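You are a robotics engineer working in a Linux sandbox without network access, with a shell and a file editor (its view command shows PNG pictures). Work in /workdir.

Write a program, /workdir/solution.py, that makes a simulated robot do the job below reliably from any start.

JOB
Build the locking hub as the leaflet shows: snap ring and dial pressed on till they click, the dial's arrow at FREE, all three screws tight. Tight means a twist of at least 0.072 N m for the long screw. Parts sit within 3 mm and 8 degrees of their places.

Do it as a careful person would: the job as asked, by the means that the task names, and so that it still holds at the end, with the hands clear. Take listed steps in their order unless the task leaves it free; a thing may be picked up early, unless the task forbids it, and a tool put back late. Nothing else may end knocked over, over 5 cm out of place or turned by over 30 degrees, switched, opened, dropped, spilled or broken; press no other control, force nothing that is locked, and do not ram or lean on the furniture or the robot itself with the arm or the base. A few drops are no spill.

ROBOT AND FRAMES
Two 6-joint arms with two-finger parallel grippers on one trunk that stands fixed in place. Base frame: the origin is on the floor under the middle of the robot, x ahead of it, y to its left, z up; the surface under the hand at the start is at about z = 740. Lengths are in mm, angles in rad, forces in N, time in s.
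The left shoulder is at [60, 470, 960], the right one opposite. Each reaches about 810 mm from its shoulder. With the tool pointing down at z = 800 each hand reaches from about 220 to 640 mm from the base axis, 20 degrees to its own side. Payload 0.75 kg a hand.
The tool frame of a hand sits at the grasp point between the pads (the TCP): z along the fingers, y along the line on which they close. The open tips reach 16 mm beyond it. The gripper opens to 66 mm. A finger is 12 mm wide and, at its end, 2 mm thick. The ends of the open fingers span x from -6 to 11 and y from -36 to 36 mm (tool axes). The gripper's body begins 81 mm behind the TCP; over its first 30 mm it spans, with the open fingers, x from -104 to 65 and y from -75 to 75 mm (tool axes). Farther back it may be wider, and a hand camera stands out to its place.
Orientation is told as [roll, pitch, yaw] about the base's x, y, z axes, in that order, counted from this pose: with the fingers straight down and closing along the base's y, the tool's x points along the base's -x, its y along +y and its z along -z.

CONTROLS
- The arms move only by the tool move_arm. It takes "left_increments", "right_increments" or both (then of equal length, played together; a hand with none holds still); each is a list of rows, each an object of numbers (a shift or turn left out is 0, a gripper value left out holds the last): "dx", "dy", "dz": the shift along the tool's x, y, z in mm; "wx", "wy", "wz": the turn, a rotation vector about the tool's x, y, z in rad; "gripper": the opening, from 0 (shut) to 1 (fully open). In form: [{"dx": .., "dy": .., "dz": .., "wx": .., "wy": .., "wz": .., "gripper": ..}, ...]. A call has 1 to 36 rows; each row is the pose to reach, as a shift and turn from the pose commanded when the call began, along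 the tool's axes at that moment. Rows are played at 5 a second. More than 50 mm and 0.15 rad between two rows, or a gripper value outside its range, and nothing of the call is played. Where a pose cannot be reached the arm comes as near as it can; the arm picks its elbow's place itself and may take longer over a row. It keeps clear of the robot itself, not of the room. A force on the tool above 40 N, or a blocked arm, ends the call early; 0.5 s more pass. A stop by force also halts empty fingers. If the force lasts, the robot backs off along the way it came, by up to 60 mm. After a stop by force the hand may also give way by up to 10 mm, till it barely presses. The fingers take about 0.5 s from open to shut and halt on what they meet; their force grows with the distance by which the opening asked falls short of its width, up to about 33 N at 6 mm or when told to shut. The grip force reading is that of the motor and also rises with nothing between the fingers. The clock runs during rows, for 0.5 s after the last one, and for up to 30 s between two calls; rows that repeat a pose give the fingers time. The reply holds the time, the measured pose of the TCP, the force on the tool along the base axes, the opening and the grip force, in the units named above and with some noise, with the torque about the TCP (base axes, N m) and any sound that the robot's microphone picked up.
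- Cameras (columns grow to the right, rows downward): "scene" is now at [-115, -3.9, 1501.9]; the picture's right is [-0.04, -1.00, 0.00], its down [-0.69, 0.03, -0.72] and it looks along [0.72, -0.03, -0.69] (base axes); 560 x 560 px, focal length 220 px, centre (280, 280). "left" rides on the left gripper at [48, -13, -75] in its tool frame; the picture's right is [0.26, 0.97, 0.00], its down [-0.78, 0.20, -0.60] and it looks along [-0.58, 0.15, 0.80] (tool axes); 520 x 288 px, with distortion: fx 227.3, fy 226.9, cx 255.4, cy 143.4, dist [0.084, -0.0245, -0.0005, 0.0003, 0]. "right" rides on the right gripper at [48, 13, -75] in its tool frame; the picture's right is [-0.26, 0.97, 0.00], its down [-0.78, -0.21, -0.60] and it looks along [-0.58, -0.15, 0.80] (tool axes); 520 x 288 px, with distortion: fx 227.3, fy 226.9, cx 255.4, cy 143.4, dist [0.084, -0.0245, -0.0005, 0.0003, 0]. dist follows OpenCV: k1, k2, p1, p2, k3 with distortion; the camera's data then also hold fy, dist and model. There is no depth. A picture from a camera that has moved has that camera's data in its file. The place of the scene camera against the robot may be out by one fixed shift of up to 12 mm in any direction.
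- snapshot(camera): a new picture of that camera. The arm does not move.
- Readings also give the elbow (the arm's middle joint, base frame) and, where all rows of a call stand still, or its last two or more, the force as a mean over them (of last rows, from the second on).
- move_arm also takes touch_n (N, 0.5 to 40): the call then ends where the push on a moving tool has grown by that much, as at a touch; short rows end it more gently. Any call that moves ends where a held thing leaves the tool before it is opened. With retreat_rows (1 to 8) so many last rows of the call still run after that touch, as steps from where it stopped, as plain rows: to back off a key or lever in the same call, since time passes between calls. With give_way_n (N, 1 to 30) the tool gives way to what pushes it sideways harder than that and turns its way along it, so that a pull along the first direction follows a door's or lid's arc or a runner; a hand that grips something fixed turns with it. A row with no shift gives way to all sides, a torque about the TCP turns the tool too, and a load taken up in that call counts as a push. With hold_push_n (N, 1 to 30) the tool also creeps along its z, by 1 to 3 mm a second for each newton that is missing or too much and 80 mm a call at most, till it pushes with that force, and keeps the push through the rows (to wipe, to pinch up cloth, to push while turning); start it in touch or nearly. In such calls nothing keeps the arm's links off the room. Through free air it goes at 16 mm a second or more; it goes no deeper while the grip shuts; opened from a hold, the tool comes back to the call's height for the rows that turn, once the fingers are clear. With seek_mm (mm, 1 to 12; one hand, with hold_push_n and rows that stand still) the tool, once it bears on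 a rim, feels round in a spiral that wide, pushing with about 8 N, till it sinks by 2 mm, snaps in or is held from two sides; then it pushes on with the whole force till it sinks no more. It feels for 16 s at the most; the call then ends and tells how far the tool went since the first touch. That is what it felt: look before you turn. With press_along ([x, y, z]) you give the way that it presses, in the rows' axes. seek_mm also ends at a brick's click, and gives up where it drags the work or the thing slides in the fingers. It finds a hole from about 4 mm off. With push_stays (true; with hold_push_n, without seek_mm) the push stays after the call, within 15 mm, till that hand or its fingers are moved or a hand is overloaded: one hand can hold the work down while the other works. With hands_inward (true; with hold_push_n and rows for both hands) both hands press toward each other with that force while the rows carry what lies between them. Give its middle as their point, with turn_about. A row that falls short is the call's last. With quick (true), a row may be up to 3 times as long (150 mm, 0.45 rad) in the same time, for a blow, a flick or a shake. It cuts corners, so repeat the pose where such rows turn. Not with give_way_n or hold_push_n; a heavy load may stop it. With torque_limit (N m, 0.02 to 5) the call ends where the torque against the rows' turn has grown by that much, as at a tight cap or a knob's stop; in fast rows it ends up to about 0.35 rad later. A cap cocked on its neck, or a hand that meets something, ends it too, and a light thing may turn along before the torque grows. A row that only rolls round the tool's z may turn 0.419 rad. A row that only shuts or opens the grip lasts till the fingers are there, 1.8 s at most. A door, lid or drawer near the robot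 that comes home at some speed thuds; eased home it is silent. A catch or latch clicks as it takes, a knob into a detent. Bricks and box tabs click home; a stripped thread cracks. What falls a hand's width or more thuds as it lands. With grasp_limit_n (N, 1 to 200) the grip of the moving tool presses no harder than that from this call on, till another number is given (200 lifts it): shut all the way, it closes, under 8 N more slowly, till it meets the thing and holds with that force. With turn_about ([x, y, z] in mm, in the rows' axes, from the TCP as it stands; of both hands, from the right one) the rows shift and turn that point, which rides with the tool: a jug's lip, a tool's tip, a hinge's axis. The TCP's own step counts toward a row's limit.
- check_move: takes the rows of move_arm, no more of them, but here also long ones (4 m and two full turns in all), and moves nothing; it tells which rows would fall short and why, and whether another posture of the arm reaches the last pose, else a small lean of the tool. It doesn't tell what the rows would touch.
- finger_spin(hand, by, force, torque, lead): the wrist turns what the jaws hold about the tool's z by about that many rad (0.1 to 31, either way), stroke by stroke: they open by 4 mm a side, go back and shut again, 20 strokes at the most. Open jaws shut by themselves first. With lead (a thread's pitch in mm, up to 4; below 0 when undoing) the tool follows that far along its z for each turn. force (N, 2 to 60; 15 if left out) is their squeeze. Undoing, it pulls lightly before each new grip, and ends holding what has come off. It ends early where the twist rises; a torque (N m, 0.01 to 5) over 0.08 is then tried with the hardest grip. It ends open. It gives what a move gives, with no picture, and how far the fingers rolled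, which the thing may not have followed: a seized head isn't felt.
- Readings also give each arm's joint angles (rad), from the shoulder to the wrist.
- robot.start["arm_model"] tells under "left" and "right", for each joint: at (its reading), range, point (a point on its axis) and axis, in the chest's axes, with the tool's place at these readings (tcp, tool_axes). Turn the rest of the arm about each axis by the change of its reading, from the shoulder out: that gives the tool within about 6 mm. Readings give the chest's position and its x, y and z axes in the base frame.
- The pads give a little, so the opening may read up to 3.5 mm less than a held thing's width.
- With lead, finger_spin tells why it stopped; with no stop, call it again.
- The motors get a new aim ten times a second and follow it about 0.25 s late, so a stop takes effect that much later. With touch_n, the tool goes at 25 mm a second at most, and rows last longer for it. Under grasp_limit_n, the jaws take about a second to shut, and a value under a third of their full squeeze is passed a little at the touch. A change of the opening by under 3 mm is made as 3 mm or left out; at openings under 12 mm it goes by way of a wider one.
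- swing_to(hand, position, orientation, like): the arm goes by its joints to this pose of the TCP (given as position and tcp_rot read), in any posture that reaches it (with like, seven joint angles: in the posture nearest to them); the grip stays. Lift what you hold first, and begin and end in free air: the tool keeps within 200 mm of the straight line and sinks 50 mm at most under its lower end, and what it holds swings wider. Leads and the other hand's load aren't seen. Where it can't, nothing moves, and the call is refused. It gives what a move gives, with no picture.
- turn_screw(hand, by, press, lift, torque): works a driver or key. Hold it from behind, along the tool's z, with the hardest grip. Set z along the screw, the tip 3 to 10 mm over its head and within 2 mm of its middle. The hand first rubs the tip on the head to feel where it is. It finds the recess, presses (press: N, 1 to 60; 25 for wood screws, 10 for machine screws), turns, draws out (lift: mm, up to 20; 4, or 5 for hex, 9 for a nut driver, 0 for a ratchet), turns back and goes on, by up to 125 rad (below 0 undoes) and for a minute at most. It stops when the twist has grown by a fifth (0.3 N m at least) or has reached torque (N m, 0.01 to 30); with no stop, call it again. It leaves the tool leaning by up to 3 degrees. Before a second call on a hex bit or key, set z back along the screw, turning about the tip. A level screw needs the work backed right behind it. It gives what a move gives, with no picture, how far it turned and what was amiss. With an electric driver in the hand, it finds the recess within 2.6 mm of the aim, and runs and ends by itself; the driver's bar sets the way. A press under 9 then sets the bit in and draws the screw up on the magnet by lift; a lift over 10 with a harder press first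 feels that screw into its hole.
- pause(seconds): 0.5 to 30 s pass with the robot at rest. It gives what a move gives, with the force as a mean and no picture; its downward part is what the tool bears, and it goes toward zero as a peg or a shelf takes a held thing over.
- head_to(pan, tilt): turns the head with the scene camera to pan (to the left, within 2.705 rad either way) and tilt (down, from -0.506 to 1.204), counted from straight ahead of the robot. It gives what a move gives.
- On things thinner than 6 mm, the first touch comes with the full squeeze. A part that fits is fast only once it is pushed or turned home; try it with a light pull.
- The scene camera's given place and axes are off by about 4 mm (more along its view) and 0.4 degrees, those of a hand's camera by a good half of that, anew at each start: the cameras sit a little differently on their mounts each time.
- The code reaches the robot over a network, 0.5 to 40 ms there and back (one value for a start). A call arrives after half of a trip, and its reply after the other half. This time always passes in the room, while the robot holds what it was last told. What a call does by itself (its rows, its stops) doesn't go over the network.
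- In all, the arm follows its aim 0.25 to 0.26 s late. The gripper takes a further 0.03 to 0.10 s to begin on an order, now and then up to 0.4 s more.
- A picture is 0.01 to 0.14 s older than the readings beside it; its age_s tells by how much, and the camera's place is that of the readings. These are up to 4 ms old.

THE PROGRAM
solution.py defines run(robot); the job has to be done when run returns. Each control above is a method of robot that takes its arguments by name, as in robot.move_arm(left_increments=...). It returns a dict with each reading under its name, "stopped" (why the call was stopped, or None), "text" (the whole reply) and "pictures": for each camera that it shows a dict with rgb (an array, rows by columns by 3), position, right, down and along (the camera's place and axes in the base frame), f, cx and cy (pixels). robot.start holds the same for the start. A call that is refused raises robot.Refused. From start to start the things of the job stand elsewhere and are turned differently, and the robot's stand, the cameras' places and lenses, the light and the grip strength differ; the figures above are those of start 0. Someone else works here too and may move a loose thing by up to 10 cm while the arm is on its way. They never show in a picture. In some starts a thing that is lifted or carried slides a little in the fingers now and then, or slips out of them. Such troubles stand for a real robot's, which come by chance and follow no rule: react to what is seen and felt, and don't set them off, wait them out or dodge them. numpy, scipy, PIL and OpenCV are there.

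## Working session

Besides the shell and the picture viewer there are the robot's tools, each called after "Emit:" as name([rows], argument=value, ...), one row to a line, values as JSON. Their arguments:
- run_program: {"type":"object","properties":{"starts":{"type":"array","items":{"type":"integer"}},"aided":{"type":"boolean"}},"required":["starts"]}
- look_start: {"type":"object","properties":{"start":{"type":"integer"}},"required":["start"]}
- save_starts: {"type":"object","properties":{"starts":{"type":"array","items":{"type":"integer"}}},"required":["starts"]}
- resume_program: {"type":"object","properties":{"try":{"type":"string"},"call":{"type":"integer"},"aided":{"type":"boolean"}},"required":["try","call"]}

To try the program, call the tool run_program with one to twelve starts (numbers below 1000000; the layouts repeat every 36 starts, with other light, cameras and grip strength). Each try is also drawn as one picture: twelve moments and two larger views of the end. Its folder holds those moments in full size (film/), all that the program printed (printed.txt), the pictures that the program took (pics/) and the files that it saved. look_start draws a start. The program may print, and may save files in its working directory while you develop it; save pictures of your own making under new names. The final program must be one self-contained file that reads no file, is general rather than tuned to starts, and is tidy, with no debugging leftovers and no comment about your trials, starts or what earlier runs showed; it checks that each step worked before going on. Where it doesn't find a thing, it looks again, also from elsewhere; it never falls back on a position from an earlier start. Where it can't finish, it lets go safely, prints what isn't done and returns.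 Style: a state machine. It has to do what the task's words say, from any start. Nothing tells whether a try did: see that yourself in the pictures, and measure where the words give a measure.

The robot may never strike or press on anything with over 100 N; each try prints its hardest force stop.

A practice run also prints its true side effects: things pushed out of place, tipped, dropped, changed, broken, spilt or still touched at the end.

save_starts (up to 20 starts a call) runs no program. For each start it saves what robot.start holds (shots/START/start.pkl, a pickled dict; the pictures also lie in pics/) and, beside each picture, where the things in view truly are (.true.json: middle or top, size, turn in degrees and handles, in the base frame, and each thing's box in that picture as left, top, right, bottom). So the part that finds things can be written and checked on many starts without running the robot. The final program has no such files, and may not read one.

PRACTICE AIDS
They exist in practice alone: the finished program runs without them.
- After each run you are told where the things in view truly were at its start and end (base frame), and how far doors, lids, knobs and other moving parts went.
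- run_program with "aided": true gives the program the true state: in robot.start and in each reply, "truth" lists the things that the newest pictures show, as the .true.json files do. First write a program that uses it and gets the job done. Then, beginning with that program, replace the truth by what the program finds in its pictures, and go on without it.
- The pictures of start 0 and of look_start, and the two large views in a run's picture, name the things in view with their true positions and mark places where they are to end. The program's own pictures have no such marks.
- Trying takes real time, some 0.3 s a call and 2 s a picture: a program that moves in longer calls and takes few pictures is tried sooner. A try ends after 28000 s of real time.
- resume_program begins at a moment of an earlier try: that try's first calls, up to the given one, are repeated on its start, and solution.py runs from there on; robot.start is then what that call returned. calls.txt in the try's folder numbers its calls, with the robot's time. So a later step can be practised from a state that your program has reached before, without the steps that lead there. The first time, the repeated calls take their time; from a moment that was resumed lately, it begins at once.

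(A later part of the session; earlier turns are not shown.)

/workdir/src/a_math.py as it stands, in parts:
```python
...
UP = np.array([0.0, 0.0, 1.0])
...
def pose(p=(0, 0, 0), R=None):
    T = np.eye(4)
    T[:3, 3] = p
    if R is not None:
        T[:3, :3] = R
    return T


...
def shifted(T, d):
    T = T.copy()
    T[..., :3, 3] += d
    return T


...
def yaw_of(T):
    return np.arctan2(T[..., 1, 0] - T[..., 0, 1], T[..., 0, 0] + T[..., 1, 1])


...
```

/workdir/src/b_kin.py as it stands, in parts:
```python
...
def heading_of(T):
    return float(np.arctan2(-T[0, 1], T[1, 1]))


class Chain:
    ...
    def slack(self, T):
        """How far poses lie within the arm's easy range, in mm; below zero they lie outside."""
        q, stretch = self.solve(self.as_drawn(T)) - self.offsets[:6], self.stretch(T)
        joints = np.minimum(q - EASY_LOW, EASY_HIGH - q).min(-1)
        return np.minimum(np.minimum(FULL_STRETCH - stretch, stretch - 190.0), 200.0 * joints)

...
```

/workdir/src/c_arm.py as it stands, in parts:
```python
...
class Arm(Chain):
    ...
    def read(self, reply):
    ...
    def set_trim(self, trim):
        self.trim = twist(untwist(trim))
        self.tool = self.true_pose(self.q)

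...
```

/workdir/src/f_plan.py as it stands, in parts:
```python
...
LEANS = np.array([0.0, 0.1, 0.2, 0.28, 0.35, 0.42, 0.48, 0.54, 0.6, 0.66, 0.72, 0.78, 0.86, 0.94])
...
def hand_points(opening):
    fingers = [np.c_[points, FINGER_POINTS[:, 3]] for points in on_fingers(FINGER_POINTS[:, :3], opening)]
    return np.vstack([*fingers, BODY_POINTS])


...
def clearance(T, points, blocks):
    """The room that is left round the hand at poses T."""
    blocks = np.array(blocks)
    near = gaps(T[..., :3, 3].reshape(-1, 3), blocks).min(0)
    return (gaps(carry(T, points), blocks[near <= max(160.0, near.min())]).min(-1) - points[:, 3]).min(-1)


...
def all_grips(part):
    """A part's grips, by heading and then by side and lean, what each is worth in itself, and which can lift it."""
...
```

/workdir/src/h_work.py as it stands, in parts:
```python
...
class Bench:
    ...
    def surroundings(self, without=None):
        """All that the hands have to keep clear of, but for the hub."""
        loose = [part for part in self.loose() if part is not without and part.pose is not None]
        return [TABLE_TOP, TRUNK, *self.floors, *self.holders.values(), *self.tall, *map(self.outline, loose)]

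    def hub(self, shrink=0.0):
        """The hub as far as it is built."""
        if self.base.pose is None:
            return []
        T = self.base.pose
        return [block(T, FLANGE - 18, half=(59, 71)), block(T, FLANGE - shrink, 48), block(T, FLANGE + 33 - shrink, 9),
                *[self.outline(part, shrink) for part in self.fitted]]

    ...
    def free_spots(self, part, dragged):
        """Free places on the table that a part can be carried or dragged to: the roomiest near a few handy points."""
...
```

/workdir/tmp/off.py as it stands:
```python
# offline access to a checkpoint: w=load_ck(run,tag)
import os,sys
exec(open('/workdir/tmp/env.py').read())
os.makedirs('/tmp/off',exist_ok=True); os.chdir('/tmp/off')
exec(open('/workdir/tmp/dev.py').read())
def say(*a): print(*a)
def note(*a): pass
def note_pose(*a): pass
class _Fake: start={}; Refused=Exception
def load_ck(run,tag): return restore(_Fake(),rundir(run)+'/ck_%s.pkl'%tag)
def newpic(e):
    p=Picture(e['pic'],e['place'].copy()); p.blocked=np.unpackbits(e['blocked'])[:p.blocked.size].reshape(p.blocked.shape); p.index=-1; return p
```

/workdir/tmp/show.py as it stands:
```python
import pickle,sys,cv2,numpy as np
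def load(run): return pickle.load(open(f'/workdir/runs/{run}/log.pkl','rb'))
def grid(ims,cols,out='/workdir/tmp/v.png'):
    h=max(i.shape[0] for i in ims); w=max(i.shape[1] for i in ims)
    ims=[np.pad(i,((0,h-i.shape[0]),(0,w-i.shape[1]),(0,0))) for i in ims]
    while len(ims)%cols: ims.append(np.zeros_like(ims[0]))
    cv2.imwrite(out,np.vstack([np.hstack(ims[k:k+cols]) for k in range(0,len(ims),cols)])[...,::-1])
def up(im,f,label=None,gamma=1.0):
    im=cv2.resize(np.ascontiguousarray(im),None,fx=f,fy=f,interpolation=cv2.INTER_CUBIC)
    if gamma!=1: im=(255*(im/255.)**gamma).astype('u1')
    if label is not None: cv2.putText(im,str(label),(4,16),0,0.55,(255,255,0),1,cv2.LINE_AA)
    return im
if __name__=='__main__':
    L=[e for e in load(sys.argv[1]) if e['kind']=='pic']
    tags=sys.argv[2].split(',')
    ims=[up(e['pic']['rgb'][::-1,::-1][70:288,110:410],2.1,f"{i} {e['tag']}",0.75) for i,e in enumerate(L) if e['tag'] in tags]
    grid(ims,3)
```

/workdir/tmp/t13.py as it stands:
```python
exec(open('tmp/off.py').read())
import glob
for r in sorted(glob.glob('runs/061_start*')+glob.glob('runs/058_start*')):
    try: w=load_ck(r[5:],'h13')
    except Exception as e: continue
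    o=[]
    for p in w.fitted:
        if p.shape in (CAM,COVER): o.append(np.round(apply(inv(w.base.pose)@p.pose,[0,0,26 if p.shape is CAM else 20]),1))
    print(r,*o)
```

```bash
cd /workdir; export OMP_NUM_THREADS=1 OPENBLAS_NUM_THREADS=1; sed -i "s#glob.glob('runs/061_start\*')+glob.glob('runs/058_start\*')#glob.glob('/workdir/runs/061_start*')+glob.glob('/workdir/runs/058_start*')#; s#r\[5:\]#r[14:]#; s#print(r,#print(r[14:],#" tmp/t13.py; python3 tmp/t13.py; grep -n "def rundir" -A3 tmp/env.py
```

```text
058_start44 [ 0.2  0.5 62.5] [ 0.6 -0.9 55.5]
058_start48 [ 1.1  0.6 62.4] [ 1.1 -0.2 55.2]
058_start49 [ 0.1 -0.6 62.2] [-0.4 -1.2 55.3]
058_start51 [-0.2 -1.1 62.2] [ 0.3 -0.9 55.3]
058_start52 [ 0.8  0.2 62.4] [ 0.5 -0.6 54.9]
058_start79 [-0.3 -0.5 62.5] [ 1.1 -0.9 54.7]
058_start81 [ 0.1 -0.3 62. ] [-0.7 -1.5 54.9]
058_start82 [-0.5 -1.1 61.8] [ 0.8 -0.6 54.5]
058_start86 [-0.3 -0.9 62.4] [ 0.2 -1.1 55. ]
061_start144 [ 0.7 -0.3 62.4] [ 1.4 -0.9 55.5]
061_start145 [-0.2 -0.3 61.8] [-0.5 -0.6 54.6]
061_start147 [ 0.3 -0.7 62.1] [ 0.2 -1.3 54.8]
061_start150 [ 0.2 -1.  61.8] [ 0.5 -1.3 54.9]
061_start153 [ 0.2 -0.6 62.8] [-0.9 -0.4 55.4]
061_start155 [-0.8 -0.3 62. ] [ 1.4 -2.2 54.9]
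061_start162 [-0.1 -0.8 62.6] [ 1.7 -1.3 55.3]
061_start163 [-0.2 -0.2 62.3] [-0.8 -0.8 55.1]
16:def rundir(n):
17-    if n=='-': return last_run()
18-    return sorted(glob.glob('/workdir/runs/%03d_*'%int(n)))[0] if str(n).isdigit() else '/workdir/runs/'+n
19-def mk(e,block=True,other=None):
```

```bash
cd /workdir; cat tmp/t8.py; cat tmp/t11.py; cat tmp/env.py | head -40; cat tmp/map.py; grep -v "calibrated\|  hub \|push \|poke \|approach\|stroke\|fall short" runs/061_start146/dbg.txt | grep -i "pin\|== \|pic" | cut -c1-170 | head -60
```

```text
# offline survey on the pictures of a full run: t8.py run_start,run_start
exec(open('/workdir/tmp/sv.py').read())
def say(*a): pass
for r in sys.argv[1].split(','):
    old=load_ck(r,'c0'); P=[]
    for k,e in enumerate(stream(rundir(r)+'/pics.pkl')):
        P.append(e)
        if k>60: break
    idx=[k for k,e in enumerate(P) if e['tool'][2,3]>935 and k>8][:34]
    pics=[]
    for k in idx:
        e=P[k]; arm=old.arms[e['side']=='right']; arm.set_trim(np.eye(4)); p=newpic(e); p.pose=arm.true_pose(e['q'])@arm.mount; p.index=k; p.side=e['side']; pics.append(p)
    w=Job.__new__(Job); w.arms=old.arms; w.base=old.base; w.sightings=old.sightings
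    w.parts, w.driver, w.fitted = list_parts(), make_driver(), []
    w.floors, w.holders, w.tall = [], {}, [HEAD_ROOM]; w.setbacks, w.chance = 0, np.random.default_rng(0); w.stores={}
    bare,wood,edgy=table_maps(pics,w.base.pose[:3,3]); ok=w.find_fixtures(pics,bare,wood)
    truth=AT[int(r.split('start')[1])%36][1]
    OFF=np.r_[w.found[0][:2,3]-tpose([t for t in truth if t['name']=='gear board'][0])[:2,3],0]
    t1=time.time(); print(r,len(pics),ok); w.find_parts(pics,edgy)
    for p in (*w.parts,w.driver):
        ts=[t for t in truth if t['name']==p.name]
        def err(T):
            c=p.hull(T).mean(0)-OFF; t=min(ts,key=lambda t:norm(c-t['centre'])); return c-t['centre'],t
        s=''
        if p.pose is not None:
            e,t=err(p.pose); s='err %s tilt %d/%d'%(np.round(e),np.degrees(tilt_of(p.pose)),t['tilt'])
            s+=' leads %s'%[round(norm(err(T)[0])) for T in p.leads]
        bad=p.pose is None or norm(e)>11
        if bad or p.shape is PIN or p.score<0.6: print('  ','BAD' if bad else '',p.name,'%.2f'%p.score,s)
    print('  t %.1f'%(time.time()-t1),flush=True)
exec(open('/workdir/tmp/off.py').read())
def say(*a): pass
for r in sys.argv[1].split(','):
  for tag in sys.argv[2].split(','):
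    w=load_ck(r,tag); c=w.parts[9]
    for a in w.arms: a.set_trim(np.eye(4))
    t0=time.time(); m=w.route(c)
    print(r,tag,c.pose[:2,3].round(),'worth %.2f'%m.worth,m.arm and m.arm.side,'lean %.2f'%np.arccos(-m.grip[2,2]),None if m.place is None else m.place[:2,3],m.dragged,'%.1fs'%(time.time()-t0),flush=True)
import sys,glob,time; sys.path.insert(0,'/workdir/tmp')
from show import *
for f in sorted(glob.glob('/workdir/src/*.py')): exec(compile(open(f).read(),f,'exec'))
np.set_printoptions(precision=2,suppress=True,linewidth=190)
DEG=np.array([1,1,1,57.3,57.3,57.3])
_c={}
Picture.rgb=property(lambda p:np.clip(np.exp((p.tones+(300 if p.tones.mean()<100 else 0))/60)-25,0,255))
def stream(path):
    if path in _c: return _c[path]
    out=[]
    with open(path,'rb') as f:
        while True:
            try: out.append(pickle.load(f))
            except EOFError: _c[path]=out; return out
def last_run(k=-1): return sorted(glob.glob('/workdir/runs/*'))[k]
def rundir(n):
    if n=='-': return last_run()
    return sorted(glob.glob('/workdir/runs/%03d_*'%int(n)))[0] if str(n).isdigit() else '/workdir/runs/'+n
def mk(e,block=True,other=None):
    p=Picture(e['pic'],e['place'])
    for x in [e]*block+[other]*(other is not None):
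        for H in FINGER_HULLS:
            for V in on_fingers(H,x['width']): p.cover(apply(x['tool'],V))
    return p
def overlay(p,things,crop=150,k=440,centre=None,label=None,dots=True,place=None,hiding=(),flip=True):
    """things: [(shape, pose)]"""
    z=k/crop; keep=p.pose
    if place is not None: p.pose=place
    im=cv2.resize((255*(p.rgb/255)**.7).astype('u1'),None,fx=z,fy=z,interpolation=cv2.INTER_CUBIC)
    ts=[Thing(*t) for t in things]
    if dots and ts:
        f=Fit(ts,[p],{},(),hiding=[Thing(*t) for t in hiding])
        for t in ts:
            E=f.visible(t,p,list(f.poses.keys()-{p}))
            if not len(E): continue
            T=f.between(p,t); m=Match(p,T,E,2); uv=p.pixels(apply(T,E[:,:3]))
            for (u,v),o in zip((uv+.5)*z-.5,p.clear(uv)):
                if o: cv2.circle(im,(int(round(u)),int(round(v))),1,(0,255,255),-1)
            uv=p.pixels(apply(T,m.points))
            for (u,v),d in zip((uv+.5)*z-.5,np.linalg.norm(uv-m.targets,axis=1)):
exec(open('/workdir/tmp/off.py').read())
def draw_map(w,extra=(),name='/workdir/tmp/v.png',S=0.9):
    xs,ys=np.arange(800,150,-1/S),np.arange(620,-620,-1/S)
    P=np.stack(np.meshgrid(xs,ys,TABLE-1,indexing='ij'),-1)[:,:,0]
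    img=np.full(P.shape[:2]+(3,),255,np.uint8)
    B=np.array(w.blocks()[1:])
    h=np.zeros(P.shape[:2])
    for b in B: h=np.where(gaps(P,[b])[...,0]<0,np.maximum(h,b[6]-TABLE),h)
    img[h>0]=(220-np.clip(h[h>0],0,90)*2)[:,None]
    px=lambda p:(int((620-p[1])*S),int((800-p[0])*S))
    for g in w.tabletop[w.margin>25]: cv2.circle(img,px(g),0,(0,160,0))
    for a in w.arms:
        for r in (500,560,620,680): cv2.circle(img,px(a.shoulder),int(r*S),(255,120,0),1)
    for p in w.loose():
        if p.pose is not None: cv2.putText(img,p.name.split()[-1],px(p.pose[:3,3]),0,0.4,(0,0,255))
    for e in extra: cv2.circle(img,px(e),4,(255,0,255),-1)
    cv2.imwrite(name,img)
if __name__=='__main__':
    w=load_ck(sys.argv[1],sys.argv[2]); draw_map(w); print(w.base.pose[:3,3])
base pic 2 score 0.90 [447.89  97.82 764.85   0.57  -0.05   2.8 ]
 sought dowel pin 1.14 0 (array([605., 344., 742.]), 0) TRUE 602 339 z740..766 yaw 218 tilt 0
 sought dowel pin 0.53 5 None 
== c0 call 159 t 187 real 622
PLAN dowel pin left worth 2.30 at [605. 344. 740.] tilt 0.00 lean 0.00 heading -7 turn 0 None False t 187
  first pic 49 score 0.79 [ 0.9 -1.4 -2.1 -0.  -0.2 -0. ] TRUE 602 339 z740..766 yaw 218 tilt 0
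  second pic 50 score [0.69 0.61] [-1.2  1.9  4.   0.1 -0.2  1.5] [604.51 344.41 741.82]
  hand pics [51] part [0.83] hub [] w 6.4 slid [-0.4 -0.3 -1.3  0.   1.2 -0. ]
== h0 call 174 t 209 real 652
  hand pics [53, 54] part [0.48 0.87] hub [0.88 0.72] w 6.4 slid [ 0.7 -0.2  0.2 -0.4 -1.9  0. ]
  hand pics [55, 56] part [0.67 0.3 ] hub [0.86 0.74] w 6.4 slid [-0.2 -0.1  0.1 -0.1  0.2  0. ]
== i0 call 194 t 230 real 693
  inspect pics [57, 58] part [0.76 0.88] hub [0.9  0.74] off [ 1.2  1.   5.5  4.1  4.6 -0. ] TRUE 473 111 z762..789 yaw 214 tilt 8
== n0 call 201 t 235 real 700
  inspect pics [59, 60] part [0.74 0.87] hub [0.89 0.75] off [ 0.  -0.2  0.3  1.3  3.3 -0. ] TRUE 472 111 z759..785 yaw 214 tilt 4
== n0 call 220 t 255 real 724
  inspect pics [61, 62] part [0.81 0.89] hub [0.89 0.74] off [ 0.4 -0.6  0.5 -0.1  2.1 -0. ] TRUE 472 111 z759..785 yaw 214 tilt 3
== n0 call 237 t 270 real 744
== c1 call 237 t 270 real 744
TROUBLE Trouble no hand can take the dowel pin in shove setbacks 0 t 270
TROUBLE Trouble no hand can take the dowel pin in shove setbacks 1 t 281
PLAN dowel pin left worth 1.38 at [602. 343. 744.] tilt 1.57 lean 1.87 heading 13 turn 280 [284.83 -28.07] False t 290
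  first pic 63 score 0.04 [ -0.  -10.2  16.    0.2  -0.   -0. ] TRUE 472 111 z759..785 yaw 214 tilt 3
TROUBLE Trouble the dowel pin is not where it was in close_in setbacks 2 t 300
 expected dowel pin 0.47
 sought dowel pin 0.81 0 (array([397.,  94., 748.]), 0) 
SHOVE dowel pin left worth 2.83 [397.17  94.37 748.  ] [405.51 141.64 748.  ] lean 0.42
PLAN dowel pin left worth 2.62 at [406. 142. 748.] tilt 0.00 lean 0.28 heading 170 turn 130 None False t 414
  first pic 96 score 0.44 [-11.9   6.2   0.1  -0.    0.1  -0. ] TRUE 393 106 z747..757 yaw 91 tilt 90
PLAN dowel pin left worth 2.26 at [394. 148. 748.] tilt 0.00 lean 0.35 heading 10 turn 280 None False t 419
  first pic 97 score 0.36 [ -0.7 -16.7   0.1   0.   -0.1   0. ] TRUE 393 106 z747..757 yaw 91 tilt 90
TROUBLE Trouble the dowel pin is not where it was in close_in setbacks 5 t 429
 sought dowel pin 0.45 3 None 
PLAN dowel pin left worth 2.33 at [374. 388. 752.] tilt 0.00 lean 0.10 heading -79 turn 40 None False t 510
  first pic 130 score 0.49 [-2.  -5.8  0.1  0.  -0.  -0. ] 
  second pic 131 score [0.72 0.48] [  3.    5.6 -11.2  -0.1  -0.    0.1] [375.52 388.08 740.89]
TROUBLE Trouble the fingers missed the dowel pin in pick setbacks 6 t 537
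 expected dowel pin 0.44
 sought dowel pin 0.47 2 None 
TROUBLE Trouble no hand can take the dowel pin in shove setbacks 7 t 618
PLAN dowel pin left worth 2.34 at [306. 388. 752.] tilt 0.00 lean 0.10 heading -160 turn 90 None False t 638
  first pic 164 score 0.46 [6.8 1.9 0.5 0.  0.  0. ] 
  second pic 165 score [0.47 0.35] [-1.   0.1 -2.5 -0.  -0.  -0. ] [311.87 390.   750.03]
TROUBLE Trouble the two views of the dowel pin do not agree in close_in setbacks 8 t 650
TROUBLE Trouble no hand can take the dowel pin in shove setbacks 9 t 656
PLAN dowel pin left worth 2.57 at [313. 390. 752.] tilt 0.00 lean 0.10 heading 90 turn 230 None False t 663
  first pic 166 score 0.68 [-7.6  0.5  1.3 -0.   0.   0. ] 
  second pic 167 score [0.41 0.59] [ 2.4 -3.9 -9.3  0.1  0.  -0.1] [307.71 386.41 743.93]
TROUBLE Trouble the fingers missed the dowel pin in pick setbacks 10 t 686
 expected dowel pin 0.15
 sought dowel pin 0.51 3 None 
PLAN dowel pin left worth 2.38 at [398.  99. 748.] tilt 0.00 lean 0.66 heading -10 turn 250 None False t 770
  first pic 200 score 0.26 [-0.9  2.2 -0.3 -0.  -0.   0. ] TRUE 393 106 z747..757 yaw 91 tilt 90
TROUBLE Trouble the dowel pin is not where it was in close_in setbacks 11 t 794
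PLAN dowel pin left worth 1.63 at [472. 112. 774.] tilt 1.57 lean 2.12 heading 64 turn 270 [278.29 -34.35] False t 800
  first pic 201 score 0.38 [  0.4  -1.6 -17.2  -3.    0.   -0. ] TRUE 472 111 z759..785 yaw 214 tilt 3
TROUBLE Trouble the dowel pin is not where it was in close_in setbacks 12 t 807
SHOVE dowel pin right worth 2.76 [419.91  46.87 748.  ] [383.14  77.72 748.  ] lean 0.94
PLAN dowel pin left worth 2.97 at [383.  78. 748.] tilt 0.00 lean 0.28 heading -161 turn 90 None False t 838
  first pic 202 score 0.02 [ 6.3 -0.7 -0.   0.   0.  -0. ] 
```

```bash
cd /workdir; export OMP_NUM_THREADS=1 OPENBLAS_NUM_THREADS=1; sed -e 's/^    pics=\[\]$/    idx+=[idx[0]+int(k) for k in sys.argv[2].split(",") if k]; pics=[]/' tmp/t8.py > tmp/t8b.py; (python3 tmp/t8b.py 061_start146 "" ; python3 tmp/t8b.py 061_start146 "-7,-6,-3,-2") 2>&1 | tail -30
```

```text
061_start146 32 True
    dowel pin 1.14 err [-2.  3.  2.] tilt 0/0 leads []
    dowel pin 0.51 err [-0.  7.  0.] tilt 0/0 leads [13, 305, 216, 88]
  t 55.1
061_start146 36 True
    dowel pin 1.14 err [-2.  3.  2.] tilt 0/0 leads []
    dowel pin 0.61 err [-2. -5. -0.] tilt 0/0 leads [13, 84, 305]
  t 72.2
```

```bash
cd /workdir; export OMP_NUM_THREADS=1 OPENBLAS_NUM_THREADS=1; python3 tmp/map.py 061_start148 c9; cat > tmp/t14.py <<'E'
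exec(open('/workdir/tmp/off.py').read())
def say(*a): pass
w=load_ck('061_start148','c9'); c=w.parts[9]
for a in w.arms: a.set_trim(np.eye(4))
print(c.pose[:3,3],np.degrees(yaw_of(c.pose)))
grips,worth,lifts=all_grips(c); T=c.pose@grips
for a in w.arms:
    sl=np.minimum(a.slack(T),a.slack(shifted(T,UP*25))+3); pts=hand_points(c.opening)
    out=clearance(T,pts,w.surroundings(c)); hub=clearance(T,pts,w.hub(1.5))
    m=np.minimum(sl,np.minimum(out,hub))
    for k in np.argsort(-m.ravel())[:8]:
        i,j=np.unravel_index(k,m.shape); print(a.side,'head %.0f'%np.degrees(heading_of(T[i,j])),'side',j//14,'lean',LEANS[j%14],'slack %.1f (%.1f) out %.1f hub %.1f'%(sl[i,j],a.slack(T[i,j]),out[i,j],hub[i,j]))
print([ (np.round(s[:2,3])) for s in w.free_spots(c,True)])
E
python3 tmp/t14.py; for r in 055_start40 053_start4; do grep "PLAN hub cover\|SHOVE" runs/$r/dbg.txt | cut -c1-200; done
```

```text
[498.57 -16.69 770.  ]
[627.15   3.93 741.1 ] 77.37266429784408
left head -63 side 1 lean 0.94 slack 1.6 (1.6) out 10.1 hub 3.6
left head -43 side 0 lean 0.86 slack -0.4 (-0.4) out 5.5 hub 4.1
left head -43 side 0 lean 0.94 slack 1.0 (1.0) out -1.8 hub 4.6
left head -63 side 1 lean 0.86 slack -2.2 (-2.2) out 13.8 hub 3.7
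left head -33 side 0 lean 0.78 slack -3.5 (-3.5) out 11.5 hub 1.6
left head -23 side 0 lean 0.78 slack -5.2 (-5.2) out 14.0 hub -4.5
left head -33 side 0 lean 0.86 slack 4.2 (4.2) out 5.5 hub -5.4
left head -53 side 1 lean 0.78 slack -3.7 (-3.7) out 13.9 hub -6.2
right head 47 side 1 lean 0.86 slack -6.7 (-6.7) out 14.0 hub -5.5
right head 37 side 1 lean 0.78 slack -7.5 (-7.5) out 14.0 hub -4.4
right head 27 side 1 lean 0.78 slack -6.3 (-6.3) out 14.0 hub -7.9
right head 37 side 1 lean 0.86 slack 1.0 (1.0) out 14.0 hub -8.0
right head 27 side 1 lean 0.86 slack 1.6 (1.6) out 14.0 hub -8.2
right head 67 side 0 lean 0.86 slack -9.4 (-9.4) out 13.9 hub -11.6
right head 27 side 1 lean 0.94 slack 5.2 (5.2) out 14.0 hub -12.7
right head 47 side 1 lean 0.94 slack -1.3 (-1.3) out 14.0 hub -12.8
[array([ 590., -235.]), array([ 590., -205.]), array([620., -10.]), array([620.,  20.]), array([620.,  50.])]
SHOVE hub cover left worth 0.56 [626.46   3.88 740.11] [632.02 -27.63 740.11] lean 0.78
PLAN hub cover right worth 0.86 at [632. -28. 740.] tilt 0.00 lean 0.78 heading 27 turn 50 [ 590. -160.] True t 788
PLAN hub cover right worth 0.61 at [624. -21. 740.] tilt 0.01 lean 0.78 heading 45 turn 100 [ 590. -175.] True t 801
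PLAN hub cover right worth 1.46 at [617. -52. 740.] tilt 0.00 lean 0.94 heading 61 turn 80 [ 590. -190.] True t 831
PLAN hub cover right worth 1.14 at [616. -19. 740.] tilt 0.00 lean 0.86 heading 52 turn 70 [ 605. -145.] True t 929
PLAN hub cover right worth 1.52 at [610. -70. 740.] tilt 0.00 lean 0.60 heading 61 turn 40 [ 605. -145.] True t 974
PLAN hub cover right worth 1.23 at [607. -40. 740.] tilt 0.00 lean 0.72 heading 42 turn 40 [ 605. -145.] True t 1071
PLAN hub cover right worth 1.80 at [607. -72. 740.] tilt 0.00 lean 0.66 heading 1 turn 40 [ 605. -145.] True t 1126
PLAN hub cover right worth 1.72 at [599. -55. 740.] tilt 0.01 lean 0.66 heading 40 turn 40 [ 605. -145.] True t 1131
PLAN hub cover right worth 2.20 at [602. -83. 740.] tilt 0.00 lean 0.48 heading 70 turn 40 [ 590. -235.] True t 1159
PLAN hub cover right worth 1.18 at [601. -56. 740.] tilt 0.00 lean 0.94 heading 63 turn 60 [ 605. -145.] True t 1256
PLAN hub cover right worth 2.19 at [ 604. -138.  740.] tilt 0.00 lean 0.28 heading 60 turn 0 [ 380. -220.] False t 1302
PLAN hub cover right worth 1.84 at [ 382. -221.  740.] tilt 0.00 lean 0.28 heading 0 turn 0 None False t 1339
PLAN hub cover left worth -0.67 at [627.   6. 740.] tilt 0.00 lean 0.94 heading -62 turn 90 [620.  50.] True t 831
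```

View /workdir/tmp/v.png

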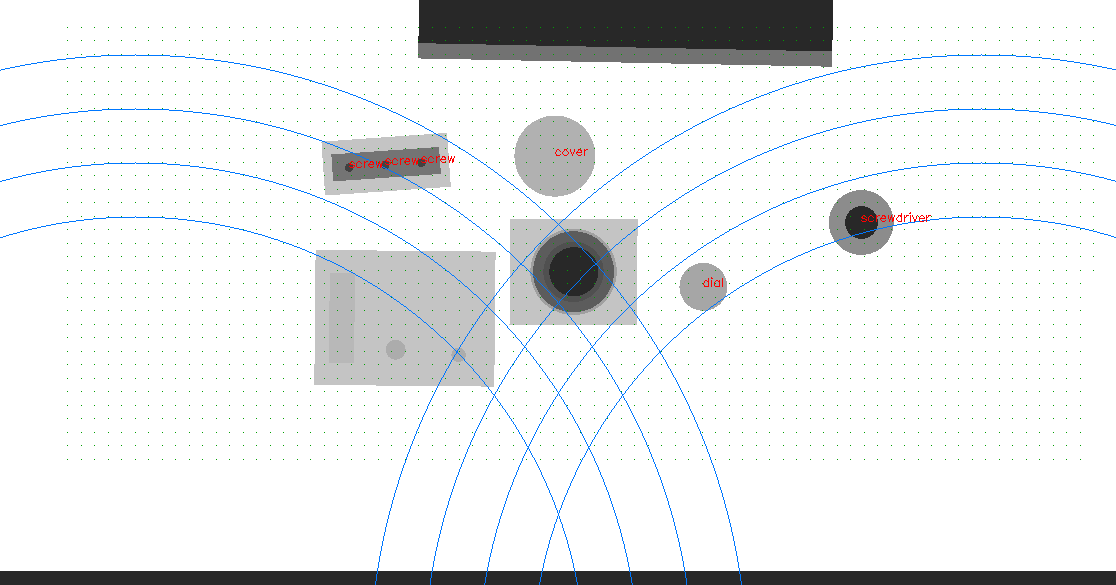

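```bash
cd /workdir; export OMP_NUM_THREADS=1 OPENBLAS_NUM_THREADS=1; sed -i 's/np.arccos(-m.grip\[2,2\])/(np.arccos(-m.grip[2,2]) if m.arm else 0)/' tmp/t11.py; python3 tmp/t11.py 061_start148 c0,c4,c6,c7,c8; cat tmp/x31.py; grep -v calibrated runs/062*/dbg.txt | cut -c1-150 | tail -12
```

```text
061_start148 c0 [627.   4.] worth -9.00 left lean 0.00 None False 1.5s
061_start148 c4 [627.   4.] worth -9.00 left lean 0.00 None False 1.3s
061_start148 c6 [627.   4.] worth -9.00 left lean 0.00 None False 1.8s
061_start148 c7 [627.   4.] worth -9.00 left lean 0.00 None False 1.8s
061_start148 c8 [627.   4.] worth -9.00 left lean 0.00 None False 2.2s

def run(robot):
    robot = Rec(robot); w = Job(robot)
    for arm in w.arms: arm.learn_camera()
    first = w.find_base()
    for arm in (first, first.partner): w.gauge(arm, FAR_VIEWS[:3], 25.0)
    n = int(os.getcwd().split('start')[-1].split('/')[0]) if 'start' in os.getcwd() else 0
    def true(name):
        r = robot.snapshot(camera='scene')
        return [t for t in r['truth'] if t['name'] == name][0]
    w.tall = []
    for name, r, h in (('hub cover', 36, 20), ('clutch ring', 28, 14), ('nylon cam', 21, 14)):
      for push in (2.0, 5.0):
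        t = true(name); c = np.array([*t['centre'][:2], TABLE + h])
        arm = min(w.arms, key=lambda a: norm(c - a.shoulder)); w.use(arm)
        az = arm.azimuth(c); way = polar(1.0, az + (np.pi / 2 + 0.5) * (1 if push < 3 else -1))
        p = c + polar(r, az + np.pi)
        lean = next((l for l in LEANS[4:] if arm.slack(pinch_pose(p + UP * 20, az, l)) > 8), 0.78)
        R = tool_axes(az, lean); tip = fingertip(R); T = pose(p - R @ tip, R)
        try:
            w.travel(arm, shifted(T, UP * 60), 0.0)
            arm.approach(shifted(T, UP * 6), tip, 1.0)
            z = arm.sink(T, tip, -10.0, 3.0)
            p0 = apply(arm.tool, tip)
            arm.sweep([shifted(T, way * s + UP * (z - 1.0)) for s in np.arange(0, 31, 5.0)], tip, -UP * push)
            p1 = apply(arm.tool, tip); arm.relax(); arm.rise(50); w.park(arm)
            t2 = true(name)
            say(name, 'push', push, 'lean', lean, 'z %.1f' % z, 'finger', p1 - p0, 'part', np.array(t2['centre']) - t['centre'], 'turn', t2['yaw'] - t['yaw'], 'tilt', t2['tilt'])
        except Trouble as e:
            say('trouble', e)
runs/062_start4/dbg.txt:  [71] TEXT: right hand out of reach, approached as far as the arm can: row 8 (row 8: joint 4, 6 at its end (1 is at the shoul
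runs/062_start4/dbg.txt:trouble the hand met something on its way down
runs/062_start4/dbg.txt:  [75] TEXT: right hand out of reach, approached as far as the arm can: row 1 (row 1: joint 4, 6 at its end (1 is at the shoul
runs/062_start4/dbg.txt:trouble the hand met something on its way down
runs/062_start4/dbg.txt:  [79] TEXT: right hand out of reach, approached as far as the arm can: row 5 (row 5: joint 4, 6 at its end (1 is at the shoul
runs/062_start4/dbg.txt:trouble the hand met something on its way down
runs/062_start6/dbg.txt:mount left 1.0
runs/062_start6/dbg.txt:mount right 1.0
runs/062_start6/dbg.txt:base pic 2 score 0.72 [562.58  13.6  790.36   1.52  -4.88  -4.43]
runs/062_start6/dbg.txt:  hub left pic 3 score 0.91 [-12.26  20.95  -2.93   4.25  -3.94   1.85]
runs/062_start6/dbg.txt:  hub left pic 4 score 0.49 [-11.3    5.21  -9.04   0.68  -2.05  -0.07]
runs/062_start6/dbg.txt:  hub left pic 5 score 0.87 [-0.67 -1.36 -1.54 -0.32 -0.23 -0.11]
```

```bash
cd /workdir; for r in runs/058_start* runs/061_start*; do if grep -q "True t\|SHOVE" $r/dbg.txt; then echo $r; grep "PLAN hub cover\|SHOVE\|TROUBLE.*cover" $r/dbg.txt | cut -c1-150 | head -12; fi; done; grep -h "SHOVE" runs/05[358]*/dbg.txt | cut -c1-120
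```

```text
runs/058_start51
PLAN hub cover left worth 1.16 at [577.  -5. 740.] tilt 0.01 lean 0.72 heading -46 turn 10 [575.  95.] True t 815
PLAN hub cover left worth 1.96 at [566.  78. 740.] tilt 0.00 lean 0.28 heading -20 turn 0 None False t 854
runs/058_start78
PLAN hub cover right worth 0.88 at [612. -83. 740.] tilt 0.00 lean 0.60 heading 29 turn 340 [410. -85.] True t 812
PLAN hub cover right worth 1.19 at [426. -93. 740.] tilt 0.00 lean 0.00 heading -10 turn 320 [410.   5.] False t 857
PLAN hub cover left worth 1.58 at [411.   4. 740.] tilt 0.00 lean 0.35 heading -60 turn 0 None False t 903
TROUBLE Trouble the fingers missed the hub cover in pick setbacks 1.0 t 923
PLAN hub cover left worth 1.53 at [411.   4. 740.] tilt 0.00 lean 0.35 heading -100 turn 0 None False t 929
TROUBLE Trouble no hand can take the hub cover in shove setbacks 4.0 t 1076
runs/058_start79
PLAN hub cover left worth 1.27 at [550.  -2. 740.] tilt 0.01 lean 0.72 heading -30 turn 130 [365.  20.] True t 851
PLAN hub cover left worth 2.28 at [374.  25. 740.] tilt 0.00 lean 0.00 heading 80 turn 0 None False t 894
PLAN hub cover left worth 2.46 at [375.  26. 741.] tilt 0.02 lean 0.00 heading 42 turn 0 None False t 900
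runs/058_start81
PLAN hub cover right worth 0.30 at [ 662. -139.  740.] tilt 0.00 lean 0.86 heading 55 turn 150 [425. -85.] True t 770
PLAN hub cover right worth 0.91 at [ 602. -126.  740.] tilt 0.00 lean 0.35 heading -12 turn 240 [410.  80.] False t 801
TROUBLE Trouble the hub cover is not where it was in close_in setbacks 0.5 t 808
PLAN hub cover right worth 1.03 at [ 631. -141.  740.] tilt 0.00 lean 0.35 heading 48 turn 270 [410.   5.] False t 901
PLAN hub cover left worth 1.50 at [410.   5. 740.] tilt 0.00 lean 0.35 heading -150 turn 0 None False t 960
runs/058_start82
PLAN hub cover right worth 0.35 at [613.  12. 740.] tilt 0.00 lean 0.94 heading 51 turn 10 [ 575. -100.] True t 711
PLAN hub cover right worth 1.61 at [570. -90. 740.] tilt 0.00 lean 0.28 heading 60 turn 290 [380. -40.] False t 746
TROUBLE Trouble the fingers missed the hub cover in pick setbacks 0.5 t 770
PLAN hub cover right worth 1.56 at [572. -87. 741.] tilt 0.02 lean 0.35 heading 55 turn 40 [380. -40.] False t 776
TROUBLE Trouble the fingers missed the hub cover in pick setbacks 1.5 t 796
PLAN hub cover right worth 1.70 at [576. -87. 740.] tilt 0.01 lean 0.78 heading 53 turn 340 [365. -10.] True t 803
TROUBLE Trouble the hand was stopped on its way in recover setbacks 3.5 t 839
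PLAN hub cover right worth 2.25 at [499. -61. 740.] tilt 0.01 lean 0.10 heading 70 turn 10 [365. -10.] True t 844
PLAN hub cover right worth 2.43 at [499. -61. 740.] tilt 0.01 lean 0.10 heading -30 turn 30 [365. -10.] True t 855
TROUBLE Trouble the hub cover is not where it was in close_in setbacks 5.5 t 861
PLAN hub cover right worth 2.54 at [494. -53. 740.] tilt 0.00 lean 0.20 heading 42 turn 340 [380. -40.] False t 954
PLAN hub cover left worth 2.35 at [381. -37. 740.] tilt 0.00 lean 0.10 heading -150 turn 0 None False t 1006
runs/061_start146
SHOVE dowel pin left worth 2.83 [397.17  94.37 748.  ] [405.51 141.64 748.  ] lean 0.42
SHOVE dowel pin right worth 2.76 [419.91  46.87 748.  ] [383.14  77.72 748.  ] lean 0.94
runs/061_start148
SHOVE hub cover left worth 0.48 [627.15   3.93 740.15] [632.7  -27.58 740.15] lean 0.78
PLAN hub cover right worth 0.81 at [633. -28. 740.] tilt 0.00 lean 0.78 heading 37 turn 90 [ 590. -160.] True t 791
TROUBLE Trouble the hub cover is not where it was in close_in setbacks 1 t 805
SHOVE hub cover left worth 0.13 [629.45   2.69 740.28] [643.45 -21.56 740.28] lean 0.66
PLAN hub cover right worth 0.56 at [643. -22. 740.] tilt 0.01 lean 0.86 heading 17 turn 60 [ 560. -220.] True t 938
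TROUBLE Trouble the hub cover is not where it was in close_in setbacks 3 t 950
SHOVE hub cover right worth -1.07 [638.13 -10.87 740.22] [644.38  24.58 740.22] lean 0.94
SHOVE hub cover left worth -1.14 [644.38  24.58 740.22] [668.89   4.01 740.22] lean 0.66
TROUBLE Trouble no hand can take the hub cover in shove setbacks 6 t 1104
SHOVE hub cover right worth -1.15 [653.03  -0.04 740.21] [656.5   19.66 740.21] lean 0.94
SHOVE hub cover left worth -1.18 [656.5   19.66 740.21] [671.82   6.8  740.21] lean 0.66
TROUBLE Trouble no hand can take the hub cover in shove setbacks 9 t 1250
runs/061_start149
PLAN hub cover right worth 1.04 at [626. -36. 740.] tilt 0.01 lean 0.78 heading 33 turn 300 [ 605. -115.] True t 796
PLAN hub cover right worth 1.54 at [ 601. -100.  740.] tilt 0.00 lean 0.35 heading 1 turn 0 None False t 837
PLAN hub cover right worth 1.44 at [602. -98. 740.] tilt 0.01 lean 0.35 heading 44 turn 0 None False t 841
runs/061_start150
PLAN hub cover right worth 0.87 at [611. -82. 740.] tilt 0.00 lean 0.72 heading -1 turn 340 [410. -85.] True t 732
PLAN hub cover right worth 1.19 at [419. -94. 740.] tilt 0.00 lean 0.00 heading 159 turn 0 [410.   5.] False t 770
PLAN hub cover left worth 1.57 at [412.  11. 740.] tilt 0.00 lean 0.35 heading -50 turn 0 None False t 812
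runs/061_start153
PLAN hub cover right worth 0.33 at [ 663. -138.  740.] tilt 0.00 lean 0.86 heading 55 turn 150 [425. -85.] True t 730
PLAN hub cover right worth 1.00 at [ 568. -127.  740.] tilt 0.00 lean 0.28 heading 33 turn 270 [410.   5.] False t 772
TROUBLE Trouble the fingers missed the hub cover in pick setbacks 0.5 t 798
PLAN hub cover right worth 1.15 at [ 572. -124.  740.] tilt 0.00 lean 0.35 heading -26 turn 250 [410.  80.] False t 804
PLAN hub cover left worth 1.38 at [417.  89. 740.] tilt 0.00 lean 0.35 heading -130 turn 0 None False t 848
PLAN hub cover left worth 1.52 at [416.  97. 740.] tilt 0.01 lean 0.35 heading -44 turn 280 [410.   5.] False t 861
PLAN hub cover left worth 1.69 at [412.   2. 740.] tilt 0.00 lean 0.20 heading -140 turn 70 [425. 455.] False t 895
PLAN hub cover left worth 1.78 at [429. 455. 740.] tilt 0.00 lean 0.35 heading 50 turn 0 None False t 940
runs/061_start161
PLAN hub cover right worth 1.35 at [574. -43. 740.] tilt 0.00 lean 0.54 heading 35 turn 20 [ 575. -130.] True t 738
TROUBLE Trouble the hub cover is not where it was in close_in setbacks 0 t 753
PLAN hub cover right worth 1.57 at [602. -98. 740.] tilt 0.00 lean 0.35 heading 24 turn 0 None False t 842
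SHOVE hub cover left worth 0.56 [626.46   3.88 740.11] [632.02 -27.63 740.11] lean 0.78
SHOVE dowel pin right worth 2.38 [395.44  94.54 748.01] [391.97  74.85 748.01] lean 0.94
```

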